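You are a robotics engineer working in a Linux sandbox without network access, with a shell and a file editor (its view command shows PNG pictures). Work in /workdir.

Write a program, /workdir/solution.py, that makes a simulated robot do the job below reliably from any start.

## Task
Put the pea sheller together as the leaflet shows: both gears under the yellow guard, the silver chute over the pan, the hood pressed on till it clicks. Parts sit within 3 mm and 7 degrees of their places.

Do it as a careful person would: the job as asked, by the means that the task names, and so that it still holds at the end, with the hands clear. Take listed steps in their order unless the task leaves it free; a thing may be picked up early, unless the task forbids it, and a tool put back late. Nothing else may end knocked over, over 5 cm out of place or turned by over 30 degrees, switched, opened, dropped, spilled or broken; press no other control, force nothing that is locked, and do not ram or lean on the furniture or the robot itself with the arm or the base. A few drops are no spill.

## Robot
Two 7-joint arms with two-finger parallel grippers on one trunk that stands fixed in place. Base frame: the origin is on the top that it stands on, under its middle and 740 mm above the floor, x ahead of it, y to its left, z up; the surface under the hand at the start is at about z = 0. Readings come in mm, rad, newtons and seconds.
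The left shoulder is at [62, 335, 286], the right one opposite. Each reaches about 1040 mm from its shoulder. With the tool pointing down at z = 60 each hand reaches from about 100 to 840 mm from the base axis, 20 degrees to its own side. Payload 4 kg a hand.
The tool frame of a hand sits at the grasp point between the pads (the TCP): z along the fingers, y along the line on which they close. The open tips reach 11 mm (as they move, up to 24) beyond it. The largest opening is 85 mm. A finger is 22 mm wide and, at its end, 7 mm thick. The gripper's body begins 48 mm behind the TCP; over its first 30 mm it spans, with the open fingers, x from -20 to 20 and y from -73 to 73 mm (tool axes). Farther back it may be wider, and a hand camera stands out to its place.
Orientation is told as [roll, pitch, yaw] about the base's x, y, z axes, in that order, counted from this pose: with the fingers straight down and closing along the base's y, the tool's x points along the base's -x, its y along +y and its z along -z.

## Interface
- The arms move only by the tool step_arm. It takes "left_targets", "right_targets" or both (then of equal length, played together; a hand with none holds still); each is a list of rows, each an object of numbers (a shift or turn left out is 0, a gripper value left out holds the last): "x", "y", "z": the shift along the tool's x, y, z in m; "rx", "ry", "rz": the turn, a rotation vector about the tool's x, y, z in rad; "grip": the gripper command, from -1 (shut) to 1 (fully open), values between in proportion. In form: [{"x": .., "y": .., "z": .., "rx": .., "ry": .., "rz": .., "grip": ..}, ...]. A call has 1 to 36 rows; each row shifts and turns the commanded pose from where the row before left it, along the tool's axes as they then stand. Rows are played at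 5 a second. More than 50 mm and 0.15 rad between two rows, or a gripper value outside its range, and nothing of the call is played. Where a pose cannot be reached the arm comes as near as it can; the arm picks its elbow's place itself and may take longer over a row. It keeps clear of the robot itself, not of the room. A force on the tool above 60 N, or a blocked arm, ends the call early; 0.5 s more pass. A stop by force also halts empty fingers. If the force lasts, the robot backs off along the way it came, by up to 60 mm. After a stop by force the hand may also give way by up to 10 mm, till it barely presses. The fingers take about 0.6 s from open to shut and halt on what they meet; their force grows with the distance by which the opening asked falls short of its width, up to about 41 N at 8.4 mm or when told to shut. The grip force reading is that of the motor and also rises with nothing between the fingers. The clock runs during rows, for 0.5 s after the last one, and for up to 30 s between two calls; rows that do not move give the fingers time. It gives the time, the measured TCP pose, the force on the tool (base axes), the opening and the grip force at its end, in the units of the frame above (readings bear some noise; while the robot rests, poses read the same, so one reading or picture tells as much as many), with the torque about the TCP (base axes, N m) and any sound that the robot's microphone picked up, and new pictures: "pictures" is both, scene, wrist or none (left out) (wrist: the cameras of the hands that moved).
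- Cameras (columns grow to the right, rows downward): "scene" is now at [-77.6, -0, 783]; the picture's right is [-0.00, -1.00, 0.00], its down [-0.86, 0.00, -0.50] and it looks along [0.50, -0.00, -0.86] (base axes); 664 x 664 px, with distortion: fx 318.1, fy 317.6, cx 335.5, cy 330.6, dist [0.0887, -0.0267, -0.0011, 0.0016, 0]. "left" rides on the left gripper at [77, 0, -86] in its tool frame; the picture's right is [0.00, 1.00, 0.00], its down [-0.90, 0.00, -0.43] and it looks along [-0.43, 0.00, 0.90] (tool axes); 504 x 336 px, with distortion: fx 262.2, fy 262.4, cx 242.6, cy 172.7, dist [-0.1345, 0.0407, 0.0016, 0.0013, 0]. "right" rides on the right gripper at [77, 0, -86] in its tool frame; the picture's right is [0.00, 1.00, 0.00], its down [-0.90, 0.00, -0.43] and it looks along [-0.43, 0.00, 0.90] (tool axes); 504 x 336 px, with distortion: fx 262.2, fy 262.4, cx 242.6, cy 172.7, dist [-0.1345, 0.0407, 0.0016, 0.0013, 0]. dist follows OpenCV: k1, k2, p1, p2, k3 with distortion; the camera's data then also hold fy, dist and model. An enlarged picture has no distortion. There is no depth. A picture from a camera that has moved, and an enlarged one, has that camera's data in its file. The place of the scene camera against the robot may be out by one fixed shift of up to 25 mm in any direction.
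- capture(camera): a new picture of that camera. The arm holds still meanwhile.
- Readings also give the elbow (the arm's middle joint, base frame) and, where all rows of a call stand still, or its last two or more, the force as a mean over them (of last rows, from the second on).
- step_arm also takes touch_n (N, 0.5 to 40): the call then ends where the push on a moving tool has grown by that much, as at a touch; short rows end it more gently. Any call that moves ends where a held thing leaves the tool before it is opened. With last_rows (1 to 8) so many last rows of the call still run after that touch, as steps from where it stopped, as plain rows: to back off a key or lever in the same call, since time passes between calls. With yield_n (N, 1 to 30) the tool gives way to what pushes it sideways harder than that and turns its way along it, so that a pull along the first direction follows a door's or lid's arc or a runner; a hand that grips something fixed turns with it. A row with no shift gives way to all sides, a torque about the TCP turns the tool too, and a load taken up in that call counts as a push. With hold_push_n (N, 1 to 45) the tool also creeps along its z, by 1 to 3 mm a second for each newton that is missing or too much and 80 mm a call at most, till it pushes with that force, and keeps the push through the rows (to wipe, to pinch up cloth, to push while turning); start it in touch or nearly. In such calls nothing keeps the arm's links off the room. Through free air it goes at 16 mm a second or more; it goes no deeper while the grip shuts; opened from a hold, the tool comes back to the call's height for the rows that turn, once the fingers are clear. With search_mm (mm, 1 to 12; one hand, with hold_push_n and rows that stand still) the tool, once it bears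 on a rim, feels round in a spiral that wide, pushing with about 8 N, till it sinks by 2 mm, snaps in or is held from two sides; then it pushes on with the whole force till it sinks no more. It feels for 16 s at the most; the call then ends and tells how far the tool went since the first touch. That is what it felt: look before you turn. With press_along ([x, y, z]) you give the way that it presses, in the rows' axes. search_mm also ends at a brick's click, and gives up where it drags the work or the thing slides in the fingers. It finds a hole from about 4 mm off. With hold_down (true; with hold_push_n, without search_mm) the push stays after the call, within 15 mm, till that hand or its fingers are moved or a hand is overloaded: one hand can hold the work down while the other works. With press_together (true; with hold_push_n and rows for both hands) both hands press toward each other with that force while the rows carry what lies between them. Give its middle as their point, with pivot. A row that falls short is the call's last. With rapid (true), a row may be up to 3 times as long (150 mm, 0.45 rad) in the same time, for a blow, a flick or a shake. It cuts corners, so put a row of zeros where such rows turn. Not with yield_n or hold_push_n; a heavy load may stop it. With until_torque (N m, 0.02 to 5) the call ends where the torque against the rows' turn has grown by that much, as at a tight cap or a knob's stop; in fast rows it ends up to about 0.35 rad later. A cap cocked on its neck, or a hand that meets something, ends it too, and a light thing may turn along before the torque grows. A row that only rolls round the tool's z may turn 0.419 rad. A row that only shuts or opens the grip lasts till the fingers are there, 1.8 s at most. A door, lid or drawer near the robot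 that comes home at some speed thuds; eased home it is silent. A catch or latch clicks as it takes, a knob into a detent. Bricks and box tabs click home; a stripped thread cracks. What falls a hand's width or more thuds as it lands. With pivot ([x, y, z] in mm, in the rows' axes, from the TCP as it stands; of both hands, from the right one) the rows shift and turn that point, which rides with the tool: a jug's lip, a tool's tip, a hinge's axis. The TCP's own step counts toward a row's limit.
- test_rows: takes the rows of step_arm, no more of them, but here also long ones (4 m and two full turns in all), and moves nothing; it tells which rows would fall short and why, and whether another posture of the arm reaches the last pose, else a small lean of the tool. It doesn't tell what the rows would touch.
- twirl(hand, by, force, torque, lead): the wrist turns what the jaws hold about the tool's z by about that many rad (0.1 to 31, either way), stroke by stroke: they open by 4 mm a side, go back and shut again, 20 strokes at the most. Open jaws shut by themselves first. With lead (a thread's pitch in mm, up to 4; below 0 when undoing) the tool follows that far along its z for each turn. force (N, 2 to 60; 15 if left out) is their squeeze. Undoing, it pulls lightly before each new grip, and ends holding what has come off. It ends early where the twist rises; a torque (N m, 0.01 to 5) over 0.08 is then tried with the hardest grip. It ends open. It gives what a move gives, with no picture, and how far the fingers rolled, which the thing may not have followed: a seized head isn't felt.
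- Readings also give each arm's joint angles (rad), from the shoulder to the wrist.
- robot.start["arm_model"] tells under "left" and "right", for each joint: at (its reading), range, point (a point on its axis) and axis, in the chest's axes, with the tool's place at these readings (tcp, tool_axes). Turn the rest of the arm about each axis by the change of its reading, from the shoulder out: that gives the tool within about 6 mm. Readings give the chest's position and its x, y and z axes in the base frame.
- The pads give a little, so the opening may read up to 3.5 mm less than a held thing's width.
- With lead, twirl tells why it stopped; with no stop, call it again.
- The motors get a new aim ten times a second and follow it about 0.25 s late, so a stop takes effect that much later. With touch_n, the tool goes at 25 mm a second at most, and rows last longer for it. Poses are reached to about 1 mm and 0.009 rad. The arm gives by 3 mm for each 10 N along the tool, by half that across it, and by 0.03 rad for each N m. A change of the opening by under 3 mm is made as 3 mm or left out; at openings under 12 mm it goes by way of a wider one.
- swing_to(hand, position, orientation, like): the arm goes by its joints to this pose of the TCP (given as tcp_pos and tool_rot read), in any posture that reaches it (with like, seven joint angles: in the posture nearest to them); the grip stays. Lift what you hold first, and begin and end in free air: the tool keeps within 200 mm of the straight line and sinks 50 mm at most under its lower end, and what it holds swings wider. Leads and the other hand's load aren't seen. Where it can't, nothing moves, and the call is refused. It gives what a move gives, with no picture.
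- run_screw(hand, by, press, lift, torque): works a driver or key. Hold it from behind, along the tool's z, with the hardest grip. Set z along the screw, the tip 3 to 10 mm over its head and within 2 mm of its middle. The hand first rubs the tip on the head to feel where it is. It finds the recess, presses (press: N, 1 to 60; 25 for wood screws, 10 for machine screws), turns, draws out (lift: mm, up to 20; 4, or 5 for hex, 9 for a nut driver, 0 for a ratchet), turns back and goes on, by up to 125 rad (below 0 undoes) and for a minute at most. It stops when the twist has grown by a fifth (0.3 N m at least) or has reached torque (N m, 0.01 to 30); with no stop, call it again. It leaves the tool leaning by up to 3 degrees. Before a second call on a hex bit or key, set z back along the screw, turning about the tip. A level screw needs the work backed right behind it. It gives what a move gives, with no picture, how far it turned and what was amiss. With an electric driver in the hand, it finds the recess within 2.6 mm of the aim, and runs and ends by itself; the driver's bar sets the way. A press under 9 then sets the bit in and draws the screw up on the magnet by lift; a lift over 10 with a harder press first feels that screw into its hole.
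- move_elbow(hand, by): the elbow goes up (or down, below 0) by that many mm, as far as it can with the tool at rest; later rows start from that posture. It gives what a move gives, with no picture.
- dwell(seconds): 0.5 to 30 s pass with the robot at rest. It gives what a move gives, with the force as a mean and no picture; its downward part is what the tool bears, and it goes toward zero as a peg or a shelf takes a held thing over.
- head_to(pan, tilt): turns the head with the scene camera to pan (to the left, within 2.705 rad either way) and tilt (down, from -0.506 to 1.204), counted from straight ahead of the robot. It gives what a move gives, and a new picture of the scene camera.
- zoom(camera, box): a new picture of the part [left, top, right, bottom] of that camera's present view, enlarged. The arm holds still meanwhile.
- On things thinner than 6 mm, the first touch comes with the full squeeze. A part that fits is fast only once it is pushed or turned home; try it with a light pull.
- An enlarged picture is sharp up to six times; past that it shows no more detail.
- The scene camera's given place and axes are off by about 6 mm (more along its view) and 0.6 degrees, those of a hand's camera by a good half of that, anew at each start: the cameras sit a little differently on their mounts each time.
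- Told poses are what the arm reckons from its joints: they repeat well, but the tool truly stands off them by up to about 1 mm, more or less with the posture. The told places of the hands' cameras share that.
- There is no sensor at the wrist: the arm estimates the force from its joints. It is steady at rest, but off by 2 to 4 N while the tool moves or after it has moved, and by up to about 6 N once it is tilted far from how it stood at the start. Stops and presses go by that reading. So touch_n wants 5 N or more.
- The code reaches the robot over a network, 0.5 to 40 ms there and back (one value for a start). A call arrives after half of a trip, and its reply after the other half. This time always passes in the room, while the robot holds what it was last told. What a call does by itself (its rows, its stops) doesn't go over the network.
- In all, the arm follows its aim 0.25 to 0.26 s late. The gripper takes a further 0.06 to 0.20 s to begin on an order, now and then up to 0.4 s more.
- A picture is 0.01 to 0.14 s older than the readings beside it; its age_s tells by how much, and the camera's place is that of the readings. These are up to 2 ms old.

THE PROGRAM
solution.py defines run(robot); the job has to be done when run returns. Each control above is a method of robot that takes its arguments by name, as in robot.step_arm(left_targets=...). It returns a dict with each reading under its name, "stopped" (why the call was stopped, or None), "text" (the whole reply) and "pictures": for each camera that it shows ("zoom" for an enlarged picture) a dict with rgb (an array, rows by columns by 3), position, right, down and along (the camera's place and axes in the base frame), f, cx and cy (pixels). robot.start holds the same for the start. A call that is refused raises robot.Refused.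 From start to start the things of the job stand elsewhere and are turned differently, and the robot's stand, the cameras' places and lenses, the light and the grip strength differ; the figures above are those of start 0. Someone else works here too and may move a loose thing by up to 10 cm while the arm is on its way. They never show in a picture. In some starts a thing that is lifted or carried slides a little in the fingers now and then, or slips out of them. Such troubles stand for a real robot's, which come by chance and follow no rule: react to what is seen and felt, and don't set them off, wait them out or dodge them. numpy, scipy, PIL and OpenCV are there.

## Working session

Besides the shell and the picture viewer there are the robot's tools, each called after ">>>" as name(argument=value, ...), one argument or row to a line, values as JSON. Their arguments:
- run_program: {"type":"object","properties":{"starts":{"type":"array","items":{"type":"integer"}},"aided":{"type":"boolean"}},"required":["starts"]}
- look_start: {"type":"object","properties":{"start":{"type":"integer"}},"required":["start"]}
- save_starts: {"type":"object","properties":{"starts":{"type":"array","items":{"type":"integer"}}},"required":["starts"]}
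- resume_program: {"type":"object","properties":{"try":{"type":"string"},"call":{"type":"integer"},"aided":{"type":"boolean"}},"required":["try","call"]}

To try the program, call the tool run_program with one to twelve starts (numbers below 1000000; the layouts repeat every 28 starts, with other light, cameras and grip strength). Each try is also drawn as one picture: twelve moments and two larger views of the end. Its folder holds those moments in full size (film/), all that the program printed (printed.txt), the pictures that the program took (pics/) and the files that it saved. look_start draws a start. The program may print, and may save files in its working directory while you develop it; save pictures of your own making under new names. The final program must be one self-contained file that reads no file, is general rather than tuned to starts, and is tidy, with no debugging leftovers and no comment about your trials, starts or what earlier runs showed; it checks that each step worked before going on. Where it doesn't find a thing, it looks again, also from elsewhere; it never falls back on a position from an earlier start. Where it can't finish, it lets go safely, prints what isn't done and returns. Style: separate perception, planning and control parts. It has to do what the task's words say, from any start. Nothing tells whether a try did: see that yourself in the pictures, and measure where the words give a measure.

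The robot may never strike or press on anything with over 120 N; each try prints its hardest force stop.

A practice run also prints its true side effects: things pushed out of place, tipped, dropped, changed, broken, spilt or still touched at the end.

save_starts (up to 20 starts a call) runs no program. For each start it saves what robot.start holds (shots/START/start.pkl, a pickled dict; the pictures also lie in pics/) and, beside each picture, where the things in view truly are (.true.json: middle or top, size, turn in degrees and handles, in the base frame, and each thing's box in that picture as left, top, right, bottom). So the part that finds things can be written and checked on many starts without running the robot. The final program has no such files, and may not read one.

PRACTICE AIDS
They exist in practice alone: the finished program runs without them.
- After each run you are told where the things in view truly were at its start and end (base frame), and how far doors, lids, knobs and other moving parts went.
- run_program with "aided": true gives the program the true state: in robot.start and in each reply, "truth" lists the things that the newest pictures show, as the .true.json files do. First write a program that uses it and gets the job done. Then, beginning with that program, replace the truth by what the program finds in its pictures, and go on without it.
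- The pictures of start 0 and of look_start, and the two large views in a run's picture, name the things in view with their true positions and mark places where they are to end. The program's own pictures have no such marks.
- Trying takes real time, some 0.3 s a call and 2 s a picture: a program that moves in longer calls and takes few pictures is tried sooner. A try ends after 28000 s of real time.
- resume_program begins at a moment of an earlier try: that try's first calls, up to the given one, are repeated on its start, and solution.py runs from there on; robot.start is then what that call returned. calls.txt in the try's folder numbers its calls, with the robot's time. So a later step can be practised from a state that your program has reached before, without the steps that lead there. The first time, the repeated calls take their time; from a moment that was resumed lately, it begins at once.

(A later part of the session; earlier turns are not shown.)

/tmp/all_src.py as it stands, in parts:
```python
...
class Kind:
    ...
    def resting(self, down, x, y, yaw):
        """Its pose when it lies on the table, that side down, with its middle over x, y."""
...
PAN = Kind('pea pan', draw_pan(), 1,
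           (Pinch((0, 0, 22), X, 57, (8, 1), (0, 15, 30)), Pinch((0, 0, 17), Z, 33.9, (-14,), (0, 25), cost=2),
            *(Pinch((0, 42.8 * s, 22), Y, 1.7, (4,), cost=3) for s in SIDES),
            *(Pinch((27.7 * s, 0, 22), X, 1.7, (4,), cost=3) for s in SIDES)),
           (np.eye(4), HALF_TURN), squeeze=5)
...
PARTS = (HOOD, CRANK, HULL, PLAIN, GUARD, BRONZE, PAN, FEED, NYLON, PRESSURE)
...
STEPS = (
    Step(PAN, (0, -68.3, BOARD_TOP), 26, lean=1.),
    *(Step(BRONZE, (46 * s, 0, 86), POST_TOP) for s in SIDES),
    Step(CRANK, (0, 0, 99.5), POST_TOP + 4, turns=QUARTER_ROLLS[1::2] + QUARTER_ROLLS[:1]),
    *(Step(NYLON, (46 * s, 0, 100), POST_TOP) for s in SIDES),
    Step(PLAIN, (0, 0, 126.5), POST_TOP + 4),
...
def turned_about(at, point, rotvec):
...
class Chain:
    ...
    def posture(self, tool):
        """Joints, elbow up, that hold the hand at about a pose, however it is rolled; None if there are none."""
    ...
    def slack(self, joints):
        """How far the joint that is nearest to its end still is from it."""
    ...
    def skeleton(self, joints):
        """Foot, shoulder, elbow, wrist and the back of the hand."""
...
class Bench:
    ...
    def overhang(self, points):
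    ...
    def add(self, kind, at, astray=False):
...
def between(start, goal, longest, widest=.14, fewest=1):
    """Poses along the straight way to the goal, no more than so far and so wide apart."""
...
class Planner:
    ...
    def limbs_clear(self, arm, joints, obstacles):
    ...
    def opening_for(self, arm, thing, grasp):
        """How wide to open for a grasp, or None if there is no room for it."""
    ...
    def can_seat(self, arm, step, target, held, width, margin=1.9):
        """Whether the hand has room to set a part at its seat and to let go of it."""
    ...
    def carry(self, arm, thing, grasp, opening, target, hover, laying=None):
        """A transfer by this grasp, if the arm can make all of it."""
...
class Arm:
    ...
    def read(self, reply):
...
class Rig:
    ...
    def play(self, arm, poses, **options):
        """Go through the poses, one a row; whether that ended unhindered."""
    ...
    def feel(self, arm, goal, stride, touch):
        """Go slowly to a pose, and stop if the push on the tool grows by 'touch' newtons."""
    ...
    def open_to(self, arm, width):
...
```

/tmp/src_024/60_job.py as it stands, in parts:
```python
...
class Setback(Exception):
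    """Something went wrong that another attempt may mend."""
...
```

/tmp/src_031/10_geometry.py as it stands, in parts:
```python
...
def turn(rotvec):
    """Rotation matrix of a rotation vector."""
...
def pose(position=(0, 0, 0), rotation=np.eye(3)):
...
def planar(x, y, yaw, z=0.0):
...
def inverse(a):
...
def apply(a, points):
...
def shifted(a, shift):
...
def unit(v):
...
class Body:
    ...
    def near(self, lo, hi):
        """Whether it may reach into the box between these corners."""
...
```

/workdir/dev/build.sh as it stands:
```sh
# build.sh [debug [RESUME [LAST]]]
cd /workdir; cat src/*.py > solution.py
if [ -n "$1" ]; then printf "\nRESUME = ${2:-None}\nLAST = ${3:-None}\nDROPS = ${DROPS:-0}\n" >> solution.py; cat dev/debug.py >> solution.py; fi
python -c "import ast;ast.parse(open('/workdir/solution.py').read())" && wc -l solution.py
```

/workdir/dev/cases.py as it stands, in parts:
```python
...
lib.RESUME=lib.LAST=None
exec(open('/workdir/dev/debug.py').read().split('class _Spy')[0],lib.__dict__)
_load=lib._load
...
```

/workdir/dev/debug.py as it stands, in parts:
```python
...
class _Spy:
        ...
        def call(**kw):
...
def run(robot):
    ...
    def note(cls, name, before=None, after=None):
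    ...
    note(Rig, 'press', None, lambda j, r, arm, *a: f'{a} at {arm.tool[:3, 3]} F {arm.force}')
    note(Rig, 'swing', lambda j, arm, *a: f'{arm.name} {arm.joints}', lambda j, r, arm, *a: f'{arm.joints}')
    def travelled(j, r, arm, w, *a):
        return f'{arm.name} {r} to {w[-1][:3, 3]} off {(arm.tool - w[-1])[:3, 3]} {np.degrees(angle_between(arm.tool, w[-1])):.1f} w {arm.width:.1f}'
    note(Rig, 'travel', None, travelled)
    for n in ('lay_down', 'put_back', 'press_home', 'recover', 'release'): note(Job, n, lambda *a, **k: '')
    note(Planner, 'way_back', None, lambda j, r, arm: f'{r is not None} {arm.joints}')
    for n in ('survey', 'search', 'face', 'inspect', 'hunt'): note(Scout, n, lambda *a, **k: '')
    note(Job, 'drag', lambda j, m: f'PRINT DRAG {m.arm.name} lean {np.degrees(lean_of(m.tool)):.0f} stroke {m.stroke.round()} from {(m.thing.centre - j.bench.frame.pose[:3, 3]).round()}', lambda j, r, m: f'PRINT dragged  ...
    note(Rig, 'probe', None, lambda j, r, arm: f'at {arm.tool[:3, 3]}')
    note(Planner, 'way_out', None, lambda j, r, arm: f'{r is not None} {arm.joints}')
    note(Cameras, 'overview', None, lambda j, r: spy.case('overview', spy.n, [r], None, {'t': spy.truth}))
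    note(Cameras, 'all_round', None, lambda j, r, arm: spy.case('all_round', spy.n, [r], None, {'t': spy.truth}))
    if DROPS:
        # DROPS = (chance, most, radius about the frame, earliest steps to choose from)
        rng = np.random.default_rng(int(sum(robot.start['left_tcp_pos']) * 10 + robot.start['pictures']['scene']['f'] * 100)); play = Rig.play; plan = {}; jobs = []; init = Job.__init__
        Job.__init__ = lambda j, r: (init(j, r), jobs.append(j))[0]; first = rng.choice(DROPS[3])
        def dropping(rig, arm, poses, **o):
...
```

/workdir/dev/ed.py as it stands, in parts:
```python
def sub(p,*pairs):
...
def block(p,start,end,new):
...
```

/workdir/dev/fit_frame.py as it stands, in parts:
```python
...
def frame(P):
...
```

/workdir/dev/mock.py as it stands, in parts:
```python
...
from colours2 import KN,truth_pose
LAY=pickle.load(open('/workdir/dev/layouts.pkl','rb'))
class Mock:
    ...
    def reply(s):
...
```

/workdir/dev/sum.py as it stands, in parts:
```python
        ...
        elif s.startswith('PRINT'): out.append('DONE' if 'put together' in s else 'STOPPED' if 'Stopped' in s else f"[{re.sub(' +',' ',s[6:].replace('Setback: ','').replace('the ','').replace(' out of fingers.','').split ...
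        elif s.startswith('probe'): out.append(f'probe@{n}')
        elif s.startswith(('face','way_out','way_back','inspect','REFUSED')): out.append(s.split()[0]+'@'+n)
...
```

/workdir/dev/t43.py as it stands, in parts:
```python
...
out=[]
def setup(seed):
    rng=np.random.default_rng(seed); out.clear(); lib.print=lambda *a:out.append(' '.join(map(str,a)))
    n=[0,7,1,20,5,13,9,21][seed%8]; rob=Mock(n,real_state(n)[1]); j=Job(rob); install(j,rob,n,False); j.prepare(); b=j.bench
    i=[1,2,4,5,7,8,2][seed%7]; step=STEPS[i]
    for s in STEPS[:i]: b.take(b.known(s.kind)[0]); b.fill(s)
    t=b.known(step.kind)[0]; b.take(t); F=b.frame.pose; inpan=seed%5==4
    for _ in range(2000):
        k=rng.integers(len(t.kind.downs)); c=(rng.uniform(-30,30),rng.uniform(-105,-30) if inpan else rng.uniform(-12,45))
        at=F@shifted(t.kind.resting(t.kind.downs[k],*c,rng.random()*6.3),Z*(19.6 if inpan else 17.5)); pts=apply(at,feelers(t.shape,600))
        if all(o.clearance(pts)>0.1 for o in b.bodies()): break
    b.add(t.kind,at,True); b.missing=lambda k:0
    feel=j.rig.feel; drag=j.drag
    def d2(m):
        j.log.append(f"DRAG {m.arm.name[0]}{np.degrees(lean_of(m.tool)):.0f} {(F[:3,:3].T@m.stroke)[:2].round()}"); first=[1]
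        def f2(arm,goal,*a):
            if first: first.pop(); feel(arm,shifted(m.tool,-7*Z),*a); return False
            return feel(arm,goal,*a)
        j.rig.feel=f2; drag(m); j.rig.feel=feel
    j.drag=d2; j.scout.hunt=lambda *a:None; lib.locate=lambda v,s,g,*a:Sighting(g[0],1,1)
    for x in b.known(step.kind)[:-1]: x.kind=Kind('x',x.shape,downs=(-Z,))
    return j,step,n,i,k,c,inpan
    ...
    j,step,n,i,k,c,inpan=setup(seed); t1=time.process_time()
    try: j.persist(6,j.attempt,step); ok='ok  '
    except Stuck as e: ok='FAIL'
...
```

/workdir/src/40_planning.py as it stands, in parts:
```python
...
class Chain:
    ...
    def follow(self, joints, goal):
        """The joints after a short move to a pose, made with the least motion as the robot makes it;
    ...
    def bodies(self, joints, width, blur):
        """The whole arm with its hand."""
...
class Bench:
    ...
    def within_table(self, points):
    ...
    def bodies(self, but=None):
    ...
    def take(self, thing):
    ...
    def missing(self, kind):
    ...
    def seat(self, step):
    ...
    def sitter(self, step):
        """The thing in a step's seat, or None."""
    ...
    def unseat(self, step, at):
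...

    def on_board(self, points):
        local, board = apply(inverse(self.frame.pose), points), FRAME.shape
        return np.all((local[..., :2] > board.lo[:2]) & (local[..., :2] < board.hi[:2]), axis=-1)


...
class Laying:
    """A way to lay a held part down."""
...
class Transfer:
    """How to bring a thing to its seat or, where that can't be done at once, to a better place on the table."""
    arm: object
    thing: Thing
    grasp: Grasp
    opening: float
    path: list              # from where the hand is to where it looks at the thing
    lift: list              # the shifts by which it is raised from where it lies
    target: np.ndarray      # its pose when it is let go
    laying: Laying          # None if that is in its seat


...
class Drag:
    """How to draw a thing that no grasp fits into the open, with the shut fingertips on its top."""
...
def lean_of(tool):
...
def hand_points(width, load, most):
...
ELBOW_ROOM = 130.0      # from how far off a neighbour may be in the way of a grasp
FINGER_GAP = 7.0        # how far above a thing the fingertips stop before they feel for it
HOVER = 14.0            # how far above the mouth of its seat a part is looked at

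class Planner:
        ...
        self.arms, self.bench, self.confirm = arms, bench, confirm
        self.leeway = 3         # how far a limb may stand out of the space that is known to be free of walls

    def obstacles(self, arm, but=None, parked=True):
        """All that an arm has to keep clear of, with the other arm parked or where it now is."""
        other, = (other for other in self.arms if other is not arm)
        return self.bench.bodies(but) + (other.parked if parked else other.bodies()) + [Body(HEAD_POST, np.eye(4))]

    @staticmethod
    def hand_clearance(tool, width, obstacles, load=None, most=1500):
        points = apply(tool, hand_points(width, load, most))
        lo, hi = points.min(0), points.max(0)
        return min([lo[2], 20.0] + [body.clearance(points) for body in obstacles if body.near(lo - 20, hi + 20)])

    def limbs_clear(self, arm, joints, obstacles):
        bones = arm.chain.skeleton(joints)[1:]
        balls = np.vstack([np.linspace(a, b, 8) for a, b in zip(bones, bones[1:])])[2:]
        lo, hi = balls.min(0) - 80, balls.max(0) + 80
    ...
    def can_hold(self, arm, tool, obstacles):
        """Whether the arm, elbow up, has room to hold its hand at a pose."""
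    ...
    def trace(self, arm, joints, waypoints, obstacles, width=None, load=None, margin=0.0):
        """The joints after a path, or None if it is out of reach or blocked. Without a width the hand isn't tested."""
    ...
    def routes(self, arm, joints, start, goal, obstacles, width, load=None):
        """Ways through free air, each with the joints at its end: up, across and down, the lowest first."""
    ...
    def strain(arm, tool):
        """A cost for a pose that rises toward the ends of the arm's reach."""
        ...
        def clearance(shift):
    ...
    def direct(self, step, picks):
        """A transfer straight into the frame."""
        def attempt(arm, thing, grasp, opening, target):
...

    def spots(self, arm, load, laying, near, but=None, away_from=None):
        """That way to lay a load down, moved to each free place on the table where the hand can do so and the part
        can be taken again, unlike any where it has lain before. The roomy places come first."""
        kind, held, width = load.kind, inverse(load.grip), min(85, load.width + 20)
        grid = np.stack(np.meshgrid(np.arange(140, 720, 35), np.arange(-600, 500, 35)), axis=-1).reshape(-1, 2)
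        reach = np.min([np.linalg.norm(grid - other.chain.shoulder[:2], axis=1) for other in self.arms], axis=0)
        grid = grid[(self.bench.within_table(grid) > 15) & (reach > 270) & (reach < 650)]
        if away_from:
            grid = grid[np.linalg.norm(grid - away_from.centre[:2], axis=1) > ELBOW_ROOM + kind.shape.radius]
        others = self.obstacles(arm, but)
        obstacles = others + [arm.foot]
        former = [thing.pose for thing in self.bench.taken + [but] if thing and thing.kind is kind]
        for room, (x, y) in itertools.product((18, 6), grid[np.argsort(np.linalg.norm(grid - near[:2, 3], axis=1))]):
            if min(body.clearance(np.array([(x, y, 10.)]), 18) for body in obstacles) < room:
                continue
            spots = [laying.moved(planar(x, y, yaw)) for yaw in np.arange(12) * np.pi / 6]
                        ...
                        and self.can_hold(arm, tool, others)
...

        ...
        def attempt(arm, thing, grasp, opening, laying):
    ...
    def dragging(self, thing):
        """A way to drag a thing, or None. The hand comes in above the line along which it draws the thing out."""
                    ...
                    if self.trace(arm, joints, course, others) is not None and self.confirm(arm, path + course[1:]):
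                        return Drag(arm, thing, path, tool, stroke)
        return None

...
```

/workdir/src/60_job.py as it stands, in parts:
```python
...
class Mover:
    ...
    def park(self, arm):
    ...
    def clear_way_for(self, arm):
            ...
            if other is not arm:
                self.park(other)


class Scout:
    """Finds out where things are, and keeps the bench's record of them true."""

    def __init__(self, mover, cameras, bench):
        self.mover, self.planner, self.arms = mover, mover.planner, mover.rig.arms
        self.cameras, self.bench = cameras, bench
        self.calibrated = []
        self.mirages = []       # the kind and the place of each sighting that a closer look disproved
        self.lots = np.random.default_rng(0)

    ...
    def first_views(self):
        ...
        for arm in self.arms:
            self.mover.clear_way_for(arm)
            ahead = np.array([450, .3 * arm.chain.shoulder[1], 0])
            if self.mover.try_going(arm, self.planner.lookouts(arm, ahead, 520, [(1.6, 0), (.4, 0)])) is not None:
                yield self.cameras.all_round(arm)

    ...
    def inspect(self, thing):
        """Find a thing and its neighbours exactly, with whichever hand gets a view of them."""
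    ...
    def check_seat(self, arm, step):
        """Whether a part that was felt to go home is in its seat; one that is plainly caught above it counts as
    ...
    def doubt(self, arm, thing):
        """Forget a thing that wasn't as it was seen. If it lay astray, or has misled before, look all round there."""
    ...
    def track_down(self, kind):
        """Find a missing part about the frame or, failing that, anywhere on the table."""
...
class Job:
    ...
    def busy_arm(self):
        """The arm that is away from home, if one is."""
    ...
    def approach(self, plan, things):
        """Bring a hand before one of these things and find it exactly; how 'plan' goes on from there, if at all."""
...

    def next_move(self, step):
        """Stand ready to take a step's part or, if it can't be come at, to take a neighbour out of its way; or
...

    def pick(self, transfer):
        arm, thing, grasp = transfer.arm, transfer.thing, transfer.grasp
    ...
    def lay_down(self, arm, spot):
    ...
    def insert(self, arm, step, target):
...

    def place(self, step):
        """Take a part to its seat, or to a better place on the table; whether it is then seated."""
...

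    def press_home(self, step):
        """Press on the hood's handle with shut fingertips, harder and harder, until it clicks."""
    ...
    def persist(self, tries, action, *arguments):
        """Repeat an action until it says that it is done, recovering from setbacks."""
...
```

```bash
cd /workdir; grep -n "def turned_about" -A5 src/10_geometry.py; python - <<'EOF'
import sys; sys.path.insert(0,'/workdir/dev')
from ed import *
sub('40_planning.py','''    @staticmethod
    def lookouts''','''    def slanted(self, pans):
        """A transfer of the pan to its seat with the hand at so steep a slant that it could turn the pan over."""
        picks = [(cost - 8 * lean_of(grasp.held), arm, pan, grasp) for cost, arm, pan, grasp in self.picks(pans)
                 if grasp.pinch is PAN.pinches[0] and lean_of(grasp.held) > .7]
        return self.direct(STEPS[0], picks)

    def pouring(self, arm):
        """A way to a free place on the table, and the poses in which the held pan is turned over there; or None."""
        load, obstacles, level = arm.load, self.obstacles(arm, parked=False), PAN.resting(-Z, 0, 0, 0)
        for spot in itertools.islice(self.spots(arm, load, Laying(-Z, level, level, 0), arm.tool), 400):
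            tool = spot.release @ inverse(load.grip)
            axis = unit(np.cross(Z, tool[:3, 2]))
            course = [turned_about(tool, tool[:3, 3], axis * angle) for angle in np.linspace(0, POUR, 5)]
            course = [shifted(at, Z * (15 - apply(at, hand_points(load.width, load, 150))[:, 2].min())) for at in course]
            if all(self.can_hold(arm, at, obstacles)
                   and self.hand_clearance(at, load.width, obstacles, load, 150) > 10 for at in course):
                for path, joints in self.routes(arm, arm.joints, arm.tool, course[0], obstacles, load.width, load):
                    if (self.trace(arm, joints, course, obstacles, load.width, load, 5) is not None
                            and self.confirm(arm, path + course[1:])):
                        return path, course
        return None

    @staticmethod
    def lookouts''',
'''HOVER = 14.0 ''','''POUR = 2.25             # how far the pan is turned to empty it
HOVER = 14.0 ''',
'''    def on_board(self, points):''','''    def in_pan(self, thing):
        local = apply(inverse(self.seat(STEPS[0])), thing.centre)
        return bool(self.sitter(STEPS[0])) and np.all((local > PAN.shape.lo) & (local < PAN.shape.hi))

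    def on_board(self, points):''',
'''    arm: object
    thing: Thing
    path: list              # from where the hand is to above''','''    arm: object
    path: list              # from where the hand is to above''','Drag(arm, thing, path','Drag(arm, path')
sub('60_job.py','''                self.park(other)

''','''                self.park(other)

    def set_out(self, arm, path, opening):
        """Follow a path with the jaws at an opening. Where they have no room to move, the hand rises first."""
        self.clear_way_for(arm)
        if any(self.planner.hand_clearance(arm.tool, width, self.planner.bench.bodies()) < 3
               for width in np.linspace(arm.width, opening, 4)):
            self.follow(arm, path[:1])
        self.rig.open_to(arm, opening)
        self.follow(arm, path)

''','''            self.mover.clear_way_for(arm)
            self.rig.open_to(arm, transfer.opening)
            self.mover.follow(arm, transfer.path)
''','''            self.mover.set_out(arm, transfer.path, transfer.opening)
''')
block('60_job.py','    def next_move(self','    def pick(self','')
block('60_job.py','    def place(self','    def press_home(self','''    def seat(self, step, transfer):
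        self.rig.heard = ''
        self.insert(transfer.arm, step, transfer.target)
        if not self.scout.check_seat(transfer.arm, step):
            raise Setback(f'the {step.kind.name} is caught above its seat')

    def clear_round(self, thing):
        """Take a neighbour out of the way of a thing; whether there was one to take."""
        neighbours = [other for other in self.bench.loose if other is not thing and other.kind in PARTS
                      and np.linalg.norm(other.centre - thing.centre) < ELBOW_ROOM + other.shape.radius / 2]
        transfer = self.approach(functools.partial(self.planner.clearing, thing), neighbours)
        if transfer:
            self.pick(transfer)
            self.lay_down(transfer.arm, transfer.laying)
        return bool(transfer)

    def drag(self, thing):
        """Bear on a thing with the shut fingertips and draw it into the open; whether there was a way to try."""
        move = self.planner.dragging(thing)
        if not move:
            return False
        arm = move.arm
        self.mover.set_out(arm, move.path, 0)
        self.mover.follow(arm, [move.tool], 10)
        if not self.rig.feel(arm, shifted(move.tool, -Z * (FINGER_GAP + 8)), 2, 7):
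            self.rig.play(arm, [shifted(arm.tool, -2.5 * Z)])
            self.rig.feel(arm, shifted(arm.aim, move.stroke), 5, 18)
            thing.pose = shifted(thing.pose, (arm.tool - move.tool)[:3, 3] * (1, 1, 0))
        self.mover.follow(arm, [shifted(arm.tool, Z * (move.tool - arm.tool)[2, 3]), move.path[-1]], 10)
        self.scout.inspect(thing)
        return True

    def tip_out(self, thing):
        """If a thing lies in the pan: take the pan, tip it out over the table and put it back."""
        if not self.bench.in_pan(thing):
            return False
        step = STEPS[0]
        self.bench.take(thing)
        self.bench.unseat(step, self.bench.seat(step))
        transfer = self.approach(self.planner.slanted, self.bench.known(PAN))
        if not transfer:
            raise Setback('there is no way to take the pan out')
        arm = transfer.arm
        self.pick(transfer)
        path, course = self.planner.pouring(arm) or (None, None)
        if path:
            self.mover.follow(arm, path + course[1:])
            self.rig.call('dwell', seconds=1)
            self.mover.fall = self.checked_fall = arm.tool[:3, 3]
            self.mover.follow(arm, course[-2::-1])
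        self.seat(step, transfer)
        return True

    def free(self, thing):
        """Do something about a thing that no grasp fits."""
        remedies = (self.tip_out, self.drag, self.clear_round) if thing.astray else (self.clear_round, self.drag)
        if not any(remedy(thing) for remedy in remedies):
            self.scout.doubt(self.busy_arm(), thing)
            raise Setback(f'there is no way to take the {thing.kind.name}')

    def place(self, step):
        """Take a part to its seat, or make it easier to take; whether it is then seated."""
        if self.bench.missing(step.kind):
            self.scout.track_down(step.kind)
        if self.bench.sitter(step):
            return True
        known, plan = self.bench.known(step.kind), functools.partial(self.planner.transfer, step)
        if not known:
            raise Setback(f'no {step.kind.name} is to be found')
        things = [thing for thing in known if self.bench.on_board(thing.centre)] or known
        transfer = self.approach(plan, things)
        if not transfer:
            self.scout.inspect(things[0])
            transfer = self.approach(plan, things)
        if not transfer:
            self.free(things[0])
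            return False
        self.pick(transfer)
        if transfer.laying:
            self.lay_down(transfer.arm, transfer.laying)
            return False
        self.seat(step, transfer)
        return True

''')
s=open('/workdir/dev/debug.py').read()
a=s.index("    note(Job, 'drag'"); b=s.index("    note(Rig, 'probe'")
s=s[:a]+'''    note(Planner, 'dragging', None, lambda j, m, t: m and f'PRINT DRAG {m.arm.name} lean {np.degrees(lean_of(m.tool)):.0f} stroke {m.stroke.round()} from {(t.centre - j.bench.frame.pose[:3, 3]).round()}')
    note(Job, 'drag', None, lambda j, r, t: f'PRINT dragged to {(t.centre - j.bench.frame.pose[:3, 3]).round()}' if r else '')
    note(Planner, 'pouring', None, lambda j, m, arm: f'PRINT POUR {m and (m[1][-1][:3, 3].round(), m[1][-1][:3, 2])}')
'''+s[b:]
open('/workdir/dev/debug.py','w').write(s)
sub('/workdir/dev/sum.py',"        elif s.startswith('probe')","        elif 'PRINT' in s: out.append('['+re.sub(' +',' ',s.split('PRINT ')[1])[:60]+']@'+n)\n        elif s.startswith('probe')")
s=open('/workdir/dev/t43.py').read()
a=s.index("    feel=j.rig.feel"); b=s.index("j.scout.hunt=")
s=s[:a]+'''    feel=j.rig.feel; dragging=j.planner.dragging; pouring=j.planner.pouring; todo=[]; rob.dwell=lambda **k:rob.reply()
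    def d2(t):
        m=dragging(t)
        if m: j.log.append(f"DRAG {m.arm.name[0]}{np.degrees(lean_of(m.tool)):.0f} {(F[:3,:3].T@m.stroke)[:2].round()}"); todo.append(m)
        return m
    def f2(arm,goal,*a):
        if todo: feel(arm,shifted(todo.pop().tool,-7*Z),*a); return False
        return feel(arm,goal,*a)
    def p2(arm):
        t0=time.process_time(); m=pouring(arm); j.log.append(f"POUR {m and (m[1][-1][:3,3].round(),round(np.degrees(lean_of(m[1][-1]))))} {time.process_time()-t0:.0f}s")
        if m: j.poured=True
        return m
    j.planner.dragging=d2; j.rig.feel=f2; j.planner.pouring=p2; j.poured=False
    '''+s[b:]
s=s.replace("try: j.persist(6,j.attempt,step)","try: j.persist(2 if inpan else 6,lambda s:j.attempt(s) or j.poured,step)")
open('/workdir/dev/t43.py','w').write(s)
EOF
cd dev; (timeout 570 python t43.py "[4,9,14,19,24,29]" > /tmp/a.txt 2>&1 &) ; timeout 570 python t43.py "[34,39,44,49,54,59]" > /tmp/b.txt 2>&1; cat /tmp/a.txt /tmp/b.txt
```

```text
4 FAIL L 5 pressu 7 d3 [  6. -77.] pan pea p:r44 | POUR None 8s 18s no pressure block is to be found.
9 FAIL L 7 nylon  4 d2 [ -1. -46.] pan pea p:l0 8s there is no way to take the pan out.
14 FAIL L 9 bronze 1 d0 [ -8. -52.] pan pea p:r0 10s there is no way to take the pan out.
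19 FAIL L 20 pressu 8 d1 [-11. -51.] pan pea p:l0 14s there is no way to take the pan out.
24 FAIL L 0 nylon  5 d1 [ -6. -62.] pan pea p:r0 12s there is no way to take the pan out.
34 FAIL L 1 bronze 2 d0 [ -1. -46.] pan pea p:r0 14s there is no way to take the pan out.
39 FAIL L 21 pressu 7 d3 [  2. -95.] pan pea p:l0 9s there is no way to take the pan out.
44 FAIL L 5 nylon  4 d0 [ 11. -59.] pan pea p:r44 | POUR None 12s 28s no nylon bearing is to be found.
49 FAIL L 7 bronze 1 d0 [  6. -76.] pan pea p:l0 7s there is no way to take the pan out.
54 FAIL L 9 pressu 8 d0 [ -7. -43.] pan pea p:l0 22s there is no way to take the pan out.
59 FAIL L 20 nylon  5 d0 [ -5. -91.] pan pea p:l0 11s there is no way to take the pan out.
```

```bash
cd /workdir/dev; cat /tmp/a.txt | tail -3; cat > t46.py <<'EOF'
from t43 import *
import collections
for seed in eval(sys.argv[1]):
    j,step,n,i,k,c,inpan=setup(seed); P=j.planner; b=j.bench; t=b.known(step.kind)[0]; F=b.frame.pose
    for a in j.arms: j.mover.park(a)
    b.take(t); b.unseat(STEPS[0],b.seat(STEPS[0])); pan=b.known(PAN)[0]; C=collections.Counter()
    for cost,arm,_,g in P.picks([pan]):
        if g.pinch is PAN.pinches[0] and lean_of(pan.pose@g.held)>.5:
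            tool=pan.pose@g.held; L=inverse(F)@tool
            r='hold' if not P.can_hold(arm,tool,P.obstacles(arm,pan)) else 'room' if not (o:=P.opening_for(arm,pan,g)) else 'seat' if not P.can_seat(arm,STEPS[0],pan.pose,g.held,57) else 'carry' if not P.carry(arm,pan,g,o,pan.pose,22) else 'ok'
            C[(arm.name[0],round(np.degrees(lean_of(tool))*np.sign(L[1,2])),'up' if tool[2,0]>0 else 'dn',r)]+=1
    print(seed,n,i,[(k,v) for k,v in sorted(C.items()) if k[1]>0])
EOF
timeout 500 python t46.py "[4,9,14,19,24,34,39]"
```

```text
14 FAIL L 9 bronze 1 d0 [ -8. -52.] pan pea p:r0 10s there is no way to take the pan out.
19 FAIL L 20 pressu 8 d1 [-11. -51.] pan pea p:l0 14s there is no way to take the pan out.
24 FAIL L 0 nylon  5 d1 [ -6. -62.] pan pea p:r0 12s there is no way to take the pan out.
4 5 7 [(('l', 33, 'dn', 'room'), 2), (('l', 33, 'up', 'room'), 2), (('r', 33, 'dn', 'ok'), 6), (('r', 33, 'dn', 'room'), 3), (('r', 33, 'dn', 'seat'), 1), (('r', 33, 'up', 'ok'), 6), (('r', 33, 'up', 'room'), 3), (('r', 33, 'up', 'seat'), 1), (('r', 44, 'dn', 'ok'), 6), (('r', 44, 'dn', 'room'), 2), (('r', 44, 'dn', 'seat'), 2), (('r', 44, 'up', 'ok'), 6), (('r', 44, 'up', 'room'), 2), (('r', 44, 'up', 'seat'), 2), (('r', 55, 'dn', 'hold'), 5), (('r', 55, 'up', 'hold'), 10), (('r', 66, 'up', 'hold'), 6)]
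9 7 4 [(('l', 33, 'dn', 'hold'), 2), (('l', 33, 'dn', 'ok'), 4), (('l', 33, 'dn', 'room'), 3), (('l', 33, 'dn', 'seat'), 1), (('l', 33, 'up', 'hold'), 2), (('l', 33, 'up', 'ok'), 4), (('l', 33, 'up', 'room'), 3), (('l', 33, 'up', 'seat'), 1), (('l', 44, 'dn', 'hold'), 10), (('l', 44, 'up', 'hold'), 10), (('l', 55, 'dn', 'hold'), 5), (('l', 55, 'up', 'hold'), 10), (('l', 66, 'up', 'hold'), 6)]
14 9 1 [(('l', 33, 'dn', 'room'), 2), (('l', 33, 'up', 'room'), 2), (('r', 33, 'dn', 'hold'), 10), (('r', 33, 'up', 'hold'), 10), (('r', 44, 'dn', 'hold'), 10), (('r', 44, 'up', 'hold'), 10), (('r', 55, 'dn', 'hold'), 5), (('r', 55, 'up', 'hold'), 10), (('r', 66, 'up', 'hold'), 6)]
19 20 8 [(('l', 33, 'dn', 'hold'), 10), (('l', 33, 'up', 'hold'), 10), (('l', 44, 'dn', 'hold'), 10), (('l', 44, 'up', 'hold'), 10), (('l', 55, 'dn', 'hold'), 5), (('l', 55, 'up', 'hold'), 10), (('l', 66, 'up', 'hold'), 6), (('r', 44, 'dn', 'hold'), 4), (('r', 44, 'up', 'hold'), 4), (('r', 55, 'dn', 'hold'), 5), (('r', 55, 'up', 'hold'), 10), (('r', 66, 'up', 'hold'), 6)]
24 0 5 [(('l', 33, 'dn', 'room'), 2), (('l', 33, 'up', 'room'), 2), (('r', 33, 'dn', 'hold'), 2), (('r', 33, 'dn', 'ok'), 4), (('r', 33, 'dn', 'room'), 3), (('r', 33, 'dn', 'seat'), 1), (('r', 33, 'up', 'hold'), 2), (('r', 33, 'up', 'ok'), 4), (('r', 33, 'up', 'room'), 3), (('r', 33, 'up', 'seat'), 1), (('r', 44, 'dn', 'hold'), 10), (('r', 44, 'up', 'hold'), 10), (('r', 55, 'dn', 'hold'), 5), (('r', 55, 'up', 'hold'), 10), (('r', 66, 'up', 'hold'), 6)]
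34 1 2 [(('l', 33, 'dn', 'carry'), 6), (('l', 33, 'dn', 'room'), 3), (('l', 33, 'dn', 'seat'), 1), (('l', 33, 'up', 'carry'), 6), (('l', 33, 'up', 'room'), 3), (('l', 33, 'up', 'seat'), 1), (('l', 44, 'dn', 'room'), 2), (('l', 44, 'dn', 'seat'), 2), (('l', 44, 'up', 'room'), 2), (('l', 44, 'up', 'seat'), 2), (('r', 33, 'dn', 'hold'), 2), (('r', 33, 'dn', 'ok'), 4), (('r', 33, 'dn', 'room'), 3), (('r', 33, 'dn', 'seat'), 1), (('r', 33, 'up', 'hold'), 2), (('r', 33, 'up', 'ok'), 4), (('r', 33, 'up', 'room'), 3), (('r', 33, 'up', 'seat'), 1), (('r', 44, 'dn', 'hold'), 10), (('r', 44, 'up', 'hold'), 10), (('r', 55, 'dn', 'hold'), 5), (('r', 55, 'up', 'hold'), 10), (('r', 66, 'up', 'hold'), 6)]
39 21 7 [(('l', 33, 'dn', 'room'), 2), (('l', 33, 'up', 'room'), 2), (('r', 33, 'dn', 'ok'), 6), (('r', 33, 'dn', 'room'), 3), (('r', 33, 'dn', 'seat'), 1), (('r', 33, 'up', 'ok'), 6), (('r', 33, 'up', 'room'), 3), (('r', 33, 'up', 'seat'), 1), (('r', 44, 'dn', 'hold'), 8), (('r', 44, 'dn', 'room'), 2), (('r', 44, 'up', 'hold'), 8), (('r', 44, 'up', 'room'), 2), (('r', 55, 'dn', 'hold'), 5), (('r', 55, 'up', 'hold'), 10), (('r', 66, 'up', 'hold'), 6)]
```

```bash
cd /workdir; python - <<'EOF'
import sys; sys.path.insert(0,'/workdir/dev')
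from ed import *
block('40_planning.py','    def slanted(self','    @staticmethod\n    def lookouts','''    def slanted(self, pans):
        """A transfer of the pan to its seat with the hand at a steep slant, from which it can turn the pan over."""
        picks = [(cost - 8 * lean_of(grasp.held), arm, pan, grasp) for cost, arm, pan, grasp in self.picks(pans)
                 if grasp.pinch is PAN.pinches[0] and lean_of(grasp.held) > .1]
        return self.direct(STEPS[0], picks)

    def pouring(self, arm):
        """A way to a free place on the table, and the poses in which the held pan is turned over there; or None."""
        load, obstacles, level = arm.load, self.obstacles(arm, parked=False), PAN.resting(-Z, 0, 0, 0)
        points = hand_points(load.width, load, 150)
        for spot in itertools.islice(self.spots(arm, load, Laying(-Z, level, level, 0), arm.tool), 600):
            tool = spot.release @ inverse(load.grip)
            axis = unit(np.cross(Z, tool[:3, 2]))
            course = [turned_about(tool, tool[:3, 3], axis * angle) for angle in np.linspace(0, POUR, 5)]
            course = [shifted(at, Z * max(15 - apply(at, points)[:, 2].min(), 100 - apply(at, arm.chain.wrist)[2]))
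                      for at in course]
            if all(self.can_hold(arm, at, obstacles)
                   and self.hand_clearance(at, load.width, obstacles, load, 150) > 10 for at in course):
                for path, joints in self.routes(arm, arm.joints, arm.tool, course[0], obstacles, load.width, load):
                    if (self.trace(arm, joints, course, obstacles, load.width, load, 5) is not None
                            and self.confirm(arm, path + course[1:])):
                        return path, course
        return None

''')
EOF
cd dev; (timeout 570 python t43.py "[4,9,14,19,24,29]" > /tmp/a.txt 2>&1 &) ; timeout 570 python t43.py "[34,39,44,49,54,59]" > /tmp/b.txt 2>&1; sleep 20; cat /tmp/a.txt /tmp/b.txt
```

```text
4 FAIL L 5 pressu 7 d3 [  6. -77.] pan pea p:r44 | POUR None 13s 28s no pressure block is to be found.
9 FAIL L 7 nylon  4 d2 [ -1. -46.] pan pea p:l33 | POUR None 5s 13s no nylon bearing is to be found.
14 FAIL L 9 bronze 1 d0 [ -8. -52.] pan pea p:r22 | POUR None 9s 19s no bronze bearing is to be found.
19 FAIL L 20 pressu 8 d1 [-11. -51.] pan pea p:l22 | POUR None 7s 24s no pressure block is to be found.
24 FAIL L 0 nylon  5 d1 [ -6. -62.] pan pea p:r33 | POUR None 6s 19s no nylon bearing is to be found.
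34 ok   L 1 bronze 2 d0 [ -1. -46.] pan pea p:r33 | POUR (array([379., 139., 132.]), 96) 2s 14s 
39 FAIL L 21 pressu 7 d3 [  2. -95.] pan pea p:r33 | POUR None 11s 21s no pressure block is to be found.
44 FAIL L 5 nylon  4 d0 [ 11. -59.] pan pea p:r44 | POUR None 7s 21s no nylon bearing is to be found.
49 FAIL L 7 bronze 1 d0 [  6. -76.] pan pea p:l33 | POUR None 8s 16s no bronze bearing is to be found.
54 ok   L 9 pressu 8 d0 [ -7. -43.] pan pea p:r22 | POUR (array([494., 133., 190.]), 107) 3s 25s 
59 FAIL L 20 nylon  5 d0 [ -5. -91.] pan pea p:l22 | POUR None 7s 19s no nylon bearing is to be found.
```

```bash
cd /workdir/dev; cat > t47.py <<'EOF'
from t43 import *
import collections
class Done(Exception): pass
for seed in eval(sys.argv[1]):
    j,step,n,i,k,c,inpan=setup(seed); P=j.planner; b=j.bench; t=b.known(step.kind)[0]; F=b.frame.pose
    def pouring(arm):
        self=P; C=collections.Counter(); W=collections.Counter(); places=set()
        def trace(arm, joints, waypoints, obstacles, width=None, load=None, margin=0.0):
            for start, goal in zip(waypoints, waypoints[1:]):
                for tool in between(start, goal, 30, .15):
                    q=joints; slack, joints = arm.chain.slack(joints), arm.chain.follow(joints, tool)
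                    if joints is None: W['ik']+=1; return None
                    if arm.chain.slack(joints) < .03 < slack: W['lim%d'%np.argmin(np.abs(joints[:,None]-arm.chain.limits).min(1))]+=1; return None
                    if not P.limbs_clear(arm, joints, obstacles): W['over' if b.overhang(arm.chain.skeleton(joints)[1:])>3 else 'limb']+=1; return None
                    if width is not None and P.hand_clearance(tool, width, obstacles + [arm.foot], load, 150) < margin: W['hand%d'%margin]+=1; return None
            return joints
        load, obstacles, level = arm.load, self.obstacles(arm, parked=False), PAN.resting(-Z, 0, 0, 0)
        points = hand_points(load.width, load, 150)
        for spot in itertools.islice(self.spots(arm, load, Laying(-Z, level, level, 0), arm.tool), 600):
            tool = spot.release @ inverse(load.grip); places.add(tuple(spot.rest[:2,3].round()))
            axis = unit(np.cross(Z, tool[:3, 2]))
            course = [turned_about(tool, tool[:3, 3], axis * angle) for angle in np.linspace(0, POUR, 5)]
            course = [shifted(at, Z * max(15 - apply(at, points)[:, 2].min(), 100 - apply(at, arm.chain.wrist)[2])) for at in course]
            bad=[('ik' if (q:=arm.chain.posture(at)) is None else ('over' if b.overhang(arm.chain.skeleton(q)[1:])>3 else 'limb') if not self.limbs_clear(arm,q,obstacles) else 'hand' if self.hand_clearance(at, load.width, obstacles, load, 150) <= 10 else '',k) for k,at in enumerate(course)]
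            bad=[x for x in bad if x[0]]
            if bad: C[bad[0]]+=1; continue
            R=list(self.routes(arm, arm.joints, arm.tool, course[0], obstacles, load.width, load)); C['routes',bool(R)]+=1
            for path,q in R[:2]: trace(arm,q,course,obstacles,load.width,load,5)
        print(seed,n,arm.name,len(places),dict(C),dict(W)); raise Done
    P.pouring=pouring
    try: j.attempt(step)
    except Done: pass
EOF
(timeout 500 python t47.py "[4,9,14]" >/tmp/a.txt 2>&1 &); timeout 500 python t47.py "[19,24,39]"; cat /tmp/a.txt
```

```text
19 20 left 34 {('over', 3): 39, ('over', 2): 42, ('limb', 2): 2, ('ik', 2): 79, ('hand', 3): 3, ('limb', 3): 32, ('ik', 3): 16, ('ik', 4): 4, ('hand', 2): 3, ('hand', 0): 27, ('limb', 4): 3, ('hand', 1): 4} {}
24 0 right 55 {('ik', 3): 41, ('ik', 2): 128, ('over', 2): 51, ('hand', 3): 10, ('over', 3): 33, ('hand', 4): 2, ('limb', 3): 14, ('hand', 2): 15, ('ik', 1): 15, ('limb', 2): 8, ('hand', 0): 31, ('hand', 1): 7, ('limb', 4): 3, ('ik', 4): 2} {}
39 21 right 84 {('ik', 3): 133, ('ik', 4): 13, ('ik', 2): 147, ('over', 3): 85, ('over', 2): 35, ('hand', 3): 20, ('hand', 0): 52, ('routes', True): 3, ('limb', 4): 9, ('limb', 3): 72, ('ik', 1): 23, ('limb', 2): 6, ('hand', 2): 2} {'over': 6}
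4 5 right 96 {('ik', 3): 175, ('ik', 4): 17, ('over', 3): 85, ('hand', 0): 41, ('limb', 3): 46, ('ik', 2): 74, ('over', 4): 32, ('limb', 4): 38, ('hand', 3): 9, ('over', 2): 6, ('hand', 2): 4, ('hand', 4): 1, ('hand', 1): 1} {}
9 7 left 55 {('over', 2): 50, ('over', 3): 69, ('limb', 2): 5, ('ik', 2): 91, ('over', 4): 4, ('hand', 0): 24, ('limb', 3): 10, ('ik', 3): 32, ('ik', 1): 17, ('hand', 2): 1, ('hand', 3): 2, ('hand', 1): 1} {}
14 9 right 74 {('ik', 3): 56, ('hand', 2): 15, ('over', 2): 86, ('hand', 3): 10, ('ik', 2): 126, ('limb', 3): 16, ('over', 3): 26, ('limb', 4): 3, ('ik', 4): 5, ('ik', 1): 60, ('hand', 0): 87, ('hand', 1): 7, ('routes', True): 1, ('over', 1): 4, ('limb', 2): 1} {'limb': 2}
```

```bash
cd /workdir; python - <<'EOF'
import sys; sys.path.insert(0,'/workdir/dev')
from ed import *
block('40_planning.py','    def pouring(self','    @staticmethod\n    def lookouts','''    def pouring(self, arm):
        """A way to bring the held pan, tilted, over an open place on the table, and the poses in which it is
        turned over there; or None."""
        load, obstacles, held = arm.load, self.obstacles(arm, parked=False), inverse(arm.load.grip)
        tipped = [pose(rotation=turn(unit(np.cross(Z, held[:3, 2])) * tilt) @ held[:3, :3]) for tilt in POUR]
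        places = [(x, y) for x, y in self.places(arm.tool) if self.bench.within_table(np.array([(x, y)]))[0] > 70
                  and min(body.clearance(np.array([(x, y, 10.)]), 50) for body in obstacles) > 0]
        for height, (x, y), yaw in itertools.product((100, 145, 190), places, np.arange(12) * np.pi / 6):
            course = [shifted(planar(x, y, yaw) @ at, Z * max(height - 30, height - apply(at, arm.chain.wrist)[2]))
                      for at in tipped]
            if all(self.strain(arm, at) < np.inf and self.can_hold(arm, at, obstacles)
                   and self.hand_clearance(at, load.width, obstacles, load, 150) > 10 for at in course[::-1]):
                for path, joints in self.routes(arm, arm.joints, arm.tool, course[0], obstacles, load.width, load):
                    if (self.trace(arm, joints, course, obstacles, load.width, load, 5) is not None
                            and self.confirm(arm, path + course[1:])):
                        return path, course
        return None

''')
sub('40_planning.py','''POUR = 2.25             # how far the pan is turned to empty it
''','''POUR = (1.2, 1.75, 2.3)     # the tilts through which the pan is turned to empty it
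''','''    def spots(self, arm''','''    def places(self, near):
        """Points all over the known table at a handy reach, the nearest to a pose first."""
        grid = np.stack(np.meshgrid(np.arange(140, 720, 35), np.arange(-600, 500, 35)), axis=-1).reshape(-1, 2)
        reach = np.min([np.linalg.norm(grid - arm.chain.shoulder[:2], axis=1) for arm in self.arms], axis=0)
        grid = grid[(self.bench.within_table(grid) > 15) & (reach > 270) & (reach < 650)]
        return grid[np.argsort(np.linalg.norm(grid - near[:2, 3], axis=1))]

    def spots(self, arm''','''        grid = np.stack(np.meshgrid(np.arange(140, 720, 35), np.arange(-600, 500, 35)), axis=-1).reshape(-1, 2)
        reach = np.min([np.linalg.norm(grid - other.chain.shoulder[:2], axis=1) for other in self.arms], axis=0)
        grid = grid[(self.bench.within_table(grid) > 15) & (reach > 270) & (reach < 650)]
        if away_from:''','''        grid = self.places(near)
        if away_from:''','grid[np.argsort(np.linalg.norm(grid - near[:2, 3], axis=1))]):','grid):')
EOF
grep -n "def clearance" -A14 src/10_geometry.py
cd dev; (timeout 570 python t43.py "[4,9,14,19,24,29]" > /tmp/a.txt 2>&1 &) ; timeout 570 python t43.py "[34,39,44,49,54,59]" > /tmp/b.txt 2>&1; sleep 20; cat /tmp/a.txt /tmp/b.txt
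```

```text
248:    def clearance(self, points, radii=0.0):
249-        """The least distance of these points, or balls, from the body."""
250-        local = apply(inverse(self.pose), points)
251-        rough = np.max(np.maximum(self.shape.lo - local, local - self.shape.hi), axis=1) - radii
252-        close = rough < 30
253-        if not close.any():
254-            return 30.0
255-        return np.min(self.shape.distance(local[close]) - np.broadcast_to(radii, len(points))[close])
4 ok   L 5 pressu 7 d3 [  6. -77.] pan pea p:r44 | POUR (array([ 595., -215.,  133.]), 88) 3s 14s 
9 ok   L 7 nylon  4 d2 [ -1. -46.] pan pea p:l33 | POUR (array([140., -40., 192.]), 99) 2s 13s 
14 ok   L 9 bronze 1 d0 [ -8. -52.] pan pea p:r22 | POUR (array([ 315., -110.,  250.]), 110) 1s 16s 
19 ok   L 20 pressu 8 d1 [-11. -51.] pan pea p:l22 | POUR (array([245., 100., 250.]), 110) 2s 20s 
24 ok   L 0 nylon  5 d1 [ -6. -62.] pan pea p:r33 | POUR (array([ 665., -145.,  192.]), 99) 1s 17s 
34 ok   L 1 bronze 2 d0 [ -1. -46.] pan pea p:r33 | POUR (array([385., 100., 192.]), 99) 2s 17s 
39 ok   L 21 pressu 7 d3 [  2. -95.] pan pea p:r33 | POUR (array([ 315., -110.,  192.]), 99) 3s 14s 
44 ok   L 5 nylon  4 d0 [ 11. -59.] pan pea p:r44 | POUR (array([ 595., -215.,  133.]), 88) 2s 19s 
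49 ok   L 7 bronze 1 d0 [  6. -76.] pan pea p:l33 | POUR (array([140., -40., 192.]), 99) 2s 11s 
54 ok   L 9 pressu 8 d0 [ -7. -43.] pan pea p:r22 | POUR (array([ 315., -110.,  250.]), 110) 3s 28s 
59 FAIL L 20 nylon  5 d0 [ -5. -91.] pan pea p:l22 | POUR None 6s 21s no nylon bearing is to be found.
```

```bash
cd /workdir; grep -n "====\|swing \[" runs/033_start1/log.txt | sed -n 1,40p | cut -c1-100 | tail -12; sed -n 226,230p runs/033_start1/calls.txt; grep "====" runs/033_start0/log.txt; sed -n 160,164p runs/033_start0/calls.txt; grep -n "#11[0-9]\|#12[0-9]\|#13[0-6]" runs/033_start0/log.txt | cut -c1-200; sh dev/build.sh debug "('033_start1',8)" 8
```

```text
193: 382.7 #229    swing [ 0.04  0.11 -0.07  1.09  0.01  1.66  1.56]
215: 465.1 #264    swing [ 0.09  0.1  -0.01  1.11 -0.01  1.64  1.57]
237: 541.0 #299    swing [ 0.11  0.1   0.02  1.1  -0.    1.65  1.57]
259: 605.2 #334    swing [ 0.16  0.1   0.08  1.1  -0.02  1.65  1.58]
281: 669.0 #369    swing [0.12 0.1  0.03 1.1  0.   1.65 1.57]
303: 734.3 #404    swing [ 0.09  0.1  -0.01  1.1  -0.    1.65  1.57]
325: 797.0 #439    swing [ 0.14  0.1   0.05  1.1  -0.01  1.65  1.58]
347: 857.5 #474    swing [ 0.16  0.09  0.07  1.11 -0.01  1.65  1.58]
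369: 922.5 #509    swing [ 0.16  0.1   0.08  1.1  -0.02  1.65  1.58]
391: 980.5 #544    swing [ 0.11  0.09  0.02  1.11 -0.01  1.64  1.58]
413:1037.5 #579    swing [ 0.12  0.09  0.03  1.11 -0.01  1.64  1.58]
434:1095.7 #614    swing [ 0.13  0.1   0.04  1.1  -0.01  1.65  1.58]
226 349.6 s zoom
227 376.4 s test_rows
228 380.6 s step_arm
229 382.7 s swing_to
230 382.7 s zoom
  58.0 #44  fit ==== 0 pea pan
 102.2 #61  fit ==== 1 bronze bearing
 130.7 #78  fit ==== 2 bronze bearing
160 234.8 s zoom
161 259.0 s test_rows
162 263.2 s step_arm
163 265.4 s swing_to
164 265.4 s zoom
88: 166.4 #113    travel left True to [526.61 -31.33 293.49] off [-0.61 -0.37  0.51] 0.3 w 9.1
89: 166.4 #117 PRINT haul bronze 4 0.44 shown 0.62 at [-46.   5.  96.] err [-0.46  5.15  2.75] yaw 0.9 tilt 117.2/0
90: 166.4 #117 PRINT home pea  0.87/0.85 0.7 0.01
91: 166.4 #117 survey 
92: 200.8 #119    travel left True to [409.19  89.38 522.08] off [-0.79 -0.48 -0.38] 0.5 w 9.1
93: 200.8 #119 swing left [ 0.33  0.1  -0.32  1.1   0.05  1.64  1.53]
94: 203.0 #120    swing [ 0.03  0.11 -0.09  1.09  0.02  1.66  1.56]
95: 203.0 #124    overview None
96: 203.0 #124    locate_near frame 0.81 shown 0.87 at [489.72 -54.82  73.65]  moved 0.4
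97: 203.0 #124    discover_leaflet [677.99 301.03   0.01] 0.05 
98: 203.0 #124    discover missing {}
99: 203.0 #124    discover missing {} bronze bearing [ 333. -219.    7.] err [-0.97  0.23  0.  ] yaw -0.7 tilt 0.0/0;
100: 210.7 #127    travel right True to [ 333.03 -218.77  117.2 ] off [-1.01 -1.14 -0.3 ] 0.3 w 40.3
101: 210.7 #128    locate_afresh bronze bearing 0.94 shown 1.00 at [ 333.31 -219.23    7.  ] err [-0.69 -0.23  0.  ] yaw -0.2 tilt 0.0/0 moved 0.5 turned 1
102: 210.7 #129 pick right bronze bearing final=True pinch 0 lean 0 skew 0.0 open 41
103: 212.0 #130    travel right True to [ 333.31 -219.23  102.2 ] off [-0.99 -0.78 -0.6 ] 0.2 w 40.3
104: 215.6 #131    feel True off [-0.99 -0.98 -0.4 ] F [ 0.2 -0.4  0.4]
105: 218.0 #133    travel right True to [ 332.41 -220.11   52.  ] off [-0.2 -0.3 -0.3] 0.1 w 18.7
106: 218.0 #133    pick width 18.7/18.9 q [ 0.28  0.48 -0.12  2.33  0.19  0.33  0.76]
107: 220.9 #135    EXTRA {'heard': 'thud'}
108: 220.9 #135 PRINT PROVOKED bronze [-22. -64. 199.]
109: 221.8 #136    travel right False to [535.94 -29.8  188.21] off [-0.62 -0.01 10.19] 0.3 w 9.1
110: 221.8 #136 PRINT Setback: the bronze bearing slipped out of the fingers.
111: 221.8 #136 recover 
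112: 221.8 #136 hunt 
3122 solution.py
```

>>> resume_program(
  try="033_start1",
  call=229,
  aided=true,
)

```text
start 1: the program ran to its end; ended at 635 s after 140 calls; force stops 0; side effects: none; picture: runs/034_start1/film.png
truly, at the start (base frame, mm): pea pan middle [307.0, 151.0, 17.0], turned -75.0 degrees; bronze bearing middle [342.0, -256.0, 7.0], turned -114.0 degrees; bronze bearing middle [132.0, -28.0, 7.0], turned -97.0 degrees; nylon bearing middle [228.0, -53.0, 13.0], turned -55.0 degrees; nylon bearing middle [525.0, -154.0, 13.0], turned 42.0 degrees; pressure block middle [139.0, -80.0, 10.0], turned -132.0 degrees; pressure block middle [284.0, -212.0, 10.0], turned -53.0 degrees; crank roller middle [675.0, -226.0, 11.0], turned 9.0 degrees; plain roller middle [543.0, -40.0, 13.0], turned -113.0 degrees; feed chute middle [62.0, -175.0, 23.0], turned -11.0 degrees; hull chute middle [28.0, 128.0, 18.0], turned 117.0 degrees; gear guard middle [196.0, 30.0, 38.0], turned 116.0 degrees; roller hood middle [851.0, -21.0, 16.0], turned 87.0 degrees; leaflet middle [621.0, 311.0, 133.0], turned 4.0 degrees
truly, at the end (base frame, mm): pea pan middle [390.0, -98.0, 35.0], turned 0.0 degrees; bronze bearing middle [344.0, -30.0, 93.0], turned 180.0 degrees; bronze bearing middle [436.0, -30.0, 93.0], turned -180.0 degrees; nylon bearing middle [344.0, -30.0, 113.0], turned 0.0 degrees; nylon bearing middle [436.0, -30.0, 113.0], turned 0.0 degrees; pressure block middle [344.0, -30.0, 137.0], turned -180.0 degrees; pressure block middle [436.0, -29.0, 137.0], turned 180.0 degrees; crank roller middle [407.0, -30.0, 74.0], turned 0.0 degrees; plain roller middle [383.0, -29.0, 126.0], turned 0.0 degrees; feed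 chute middle [62.0, -175.0, 23.0], turned -11.0 degrees; hull chute middle [28.0, 128.0, 18.0], turned 117.0 degrees; gear guard middle [196.0, 30.0, 38.0], turned 116.0 degrees; roller hood middle [851.0, -21.0, 16.0], turned 87.0 degrees
```

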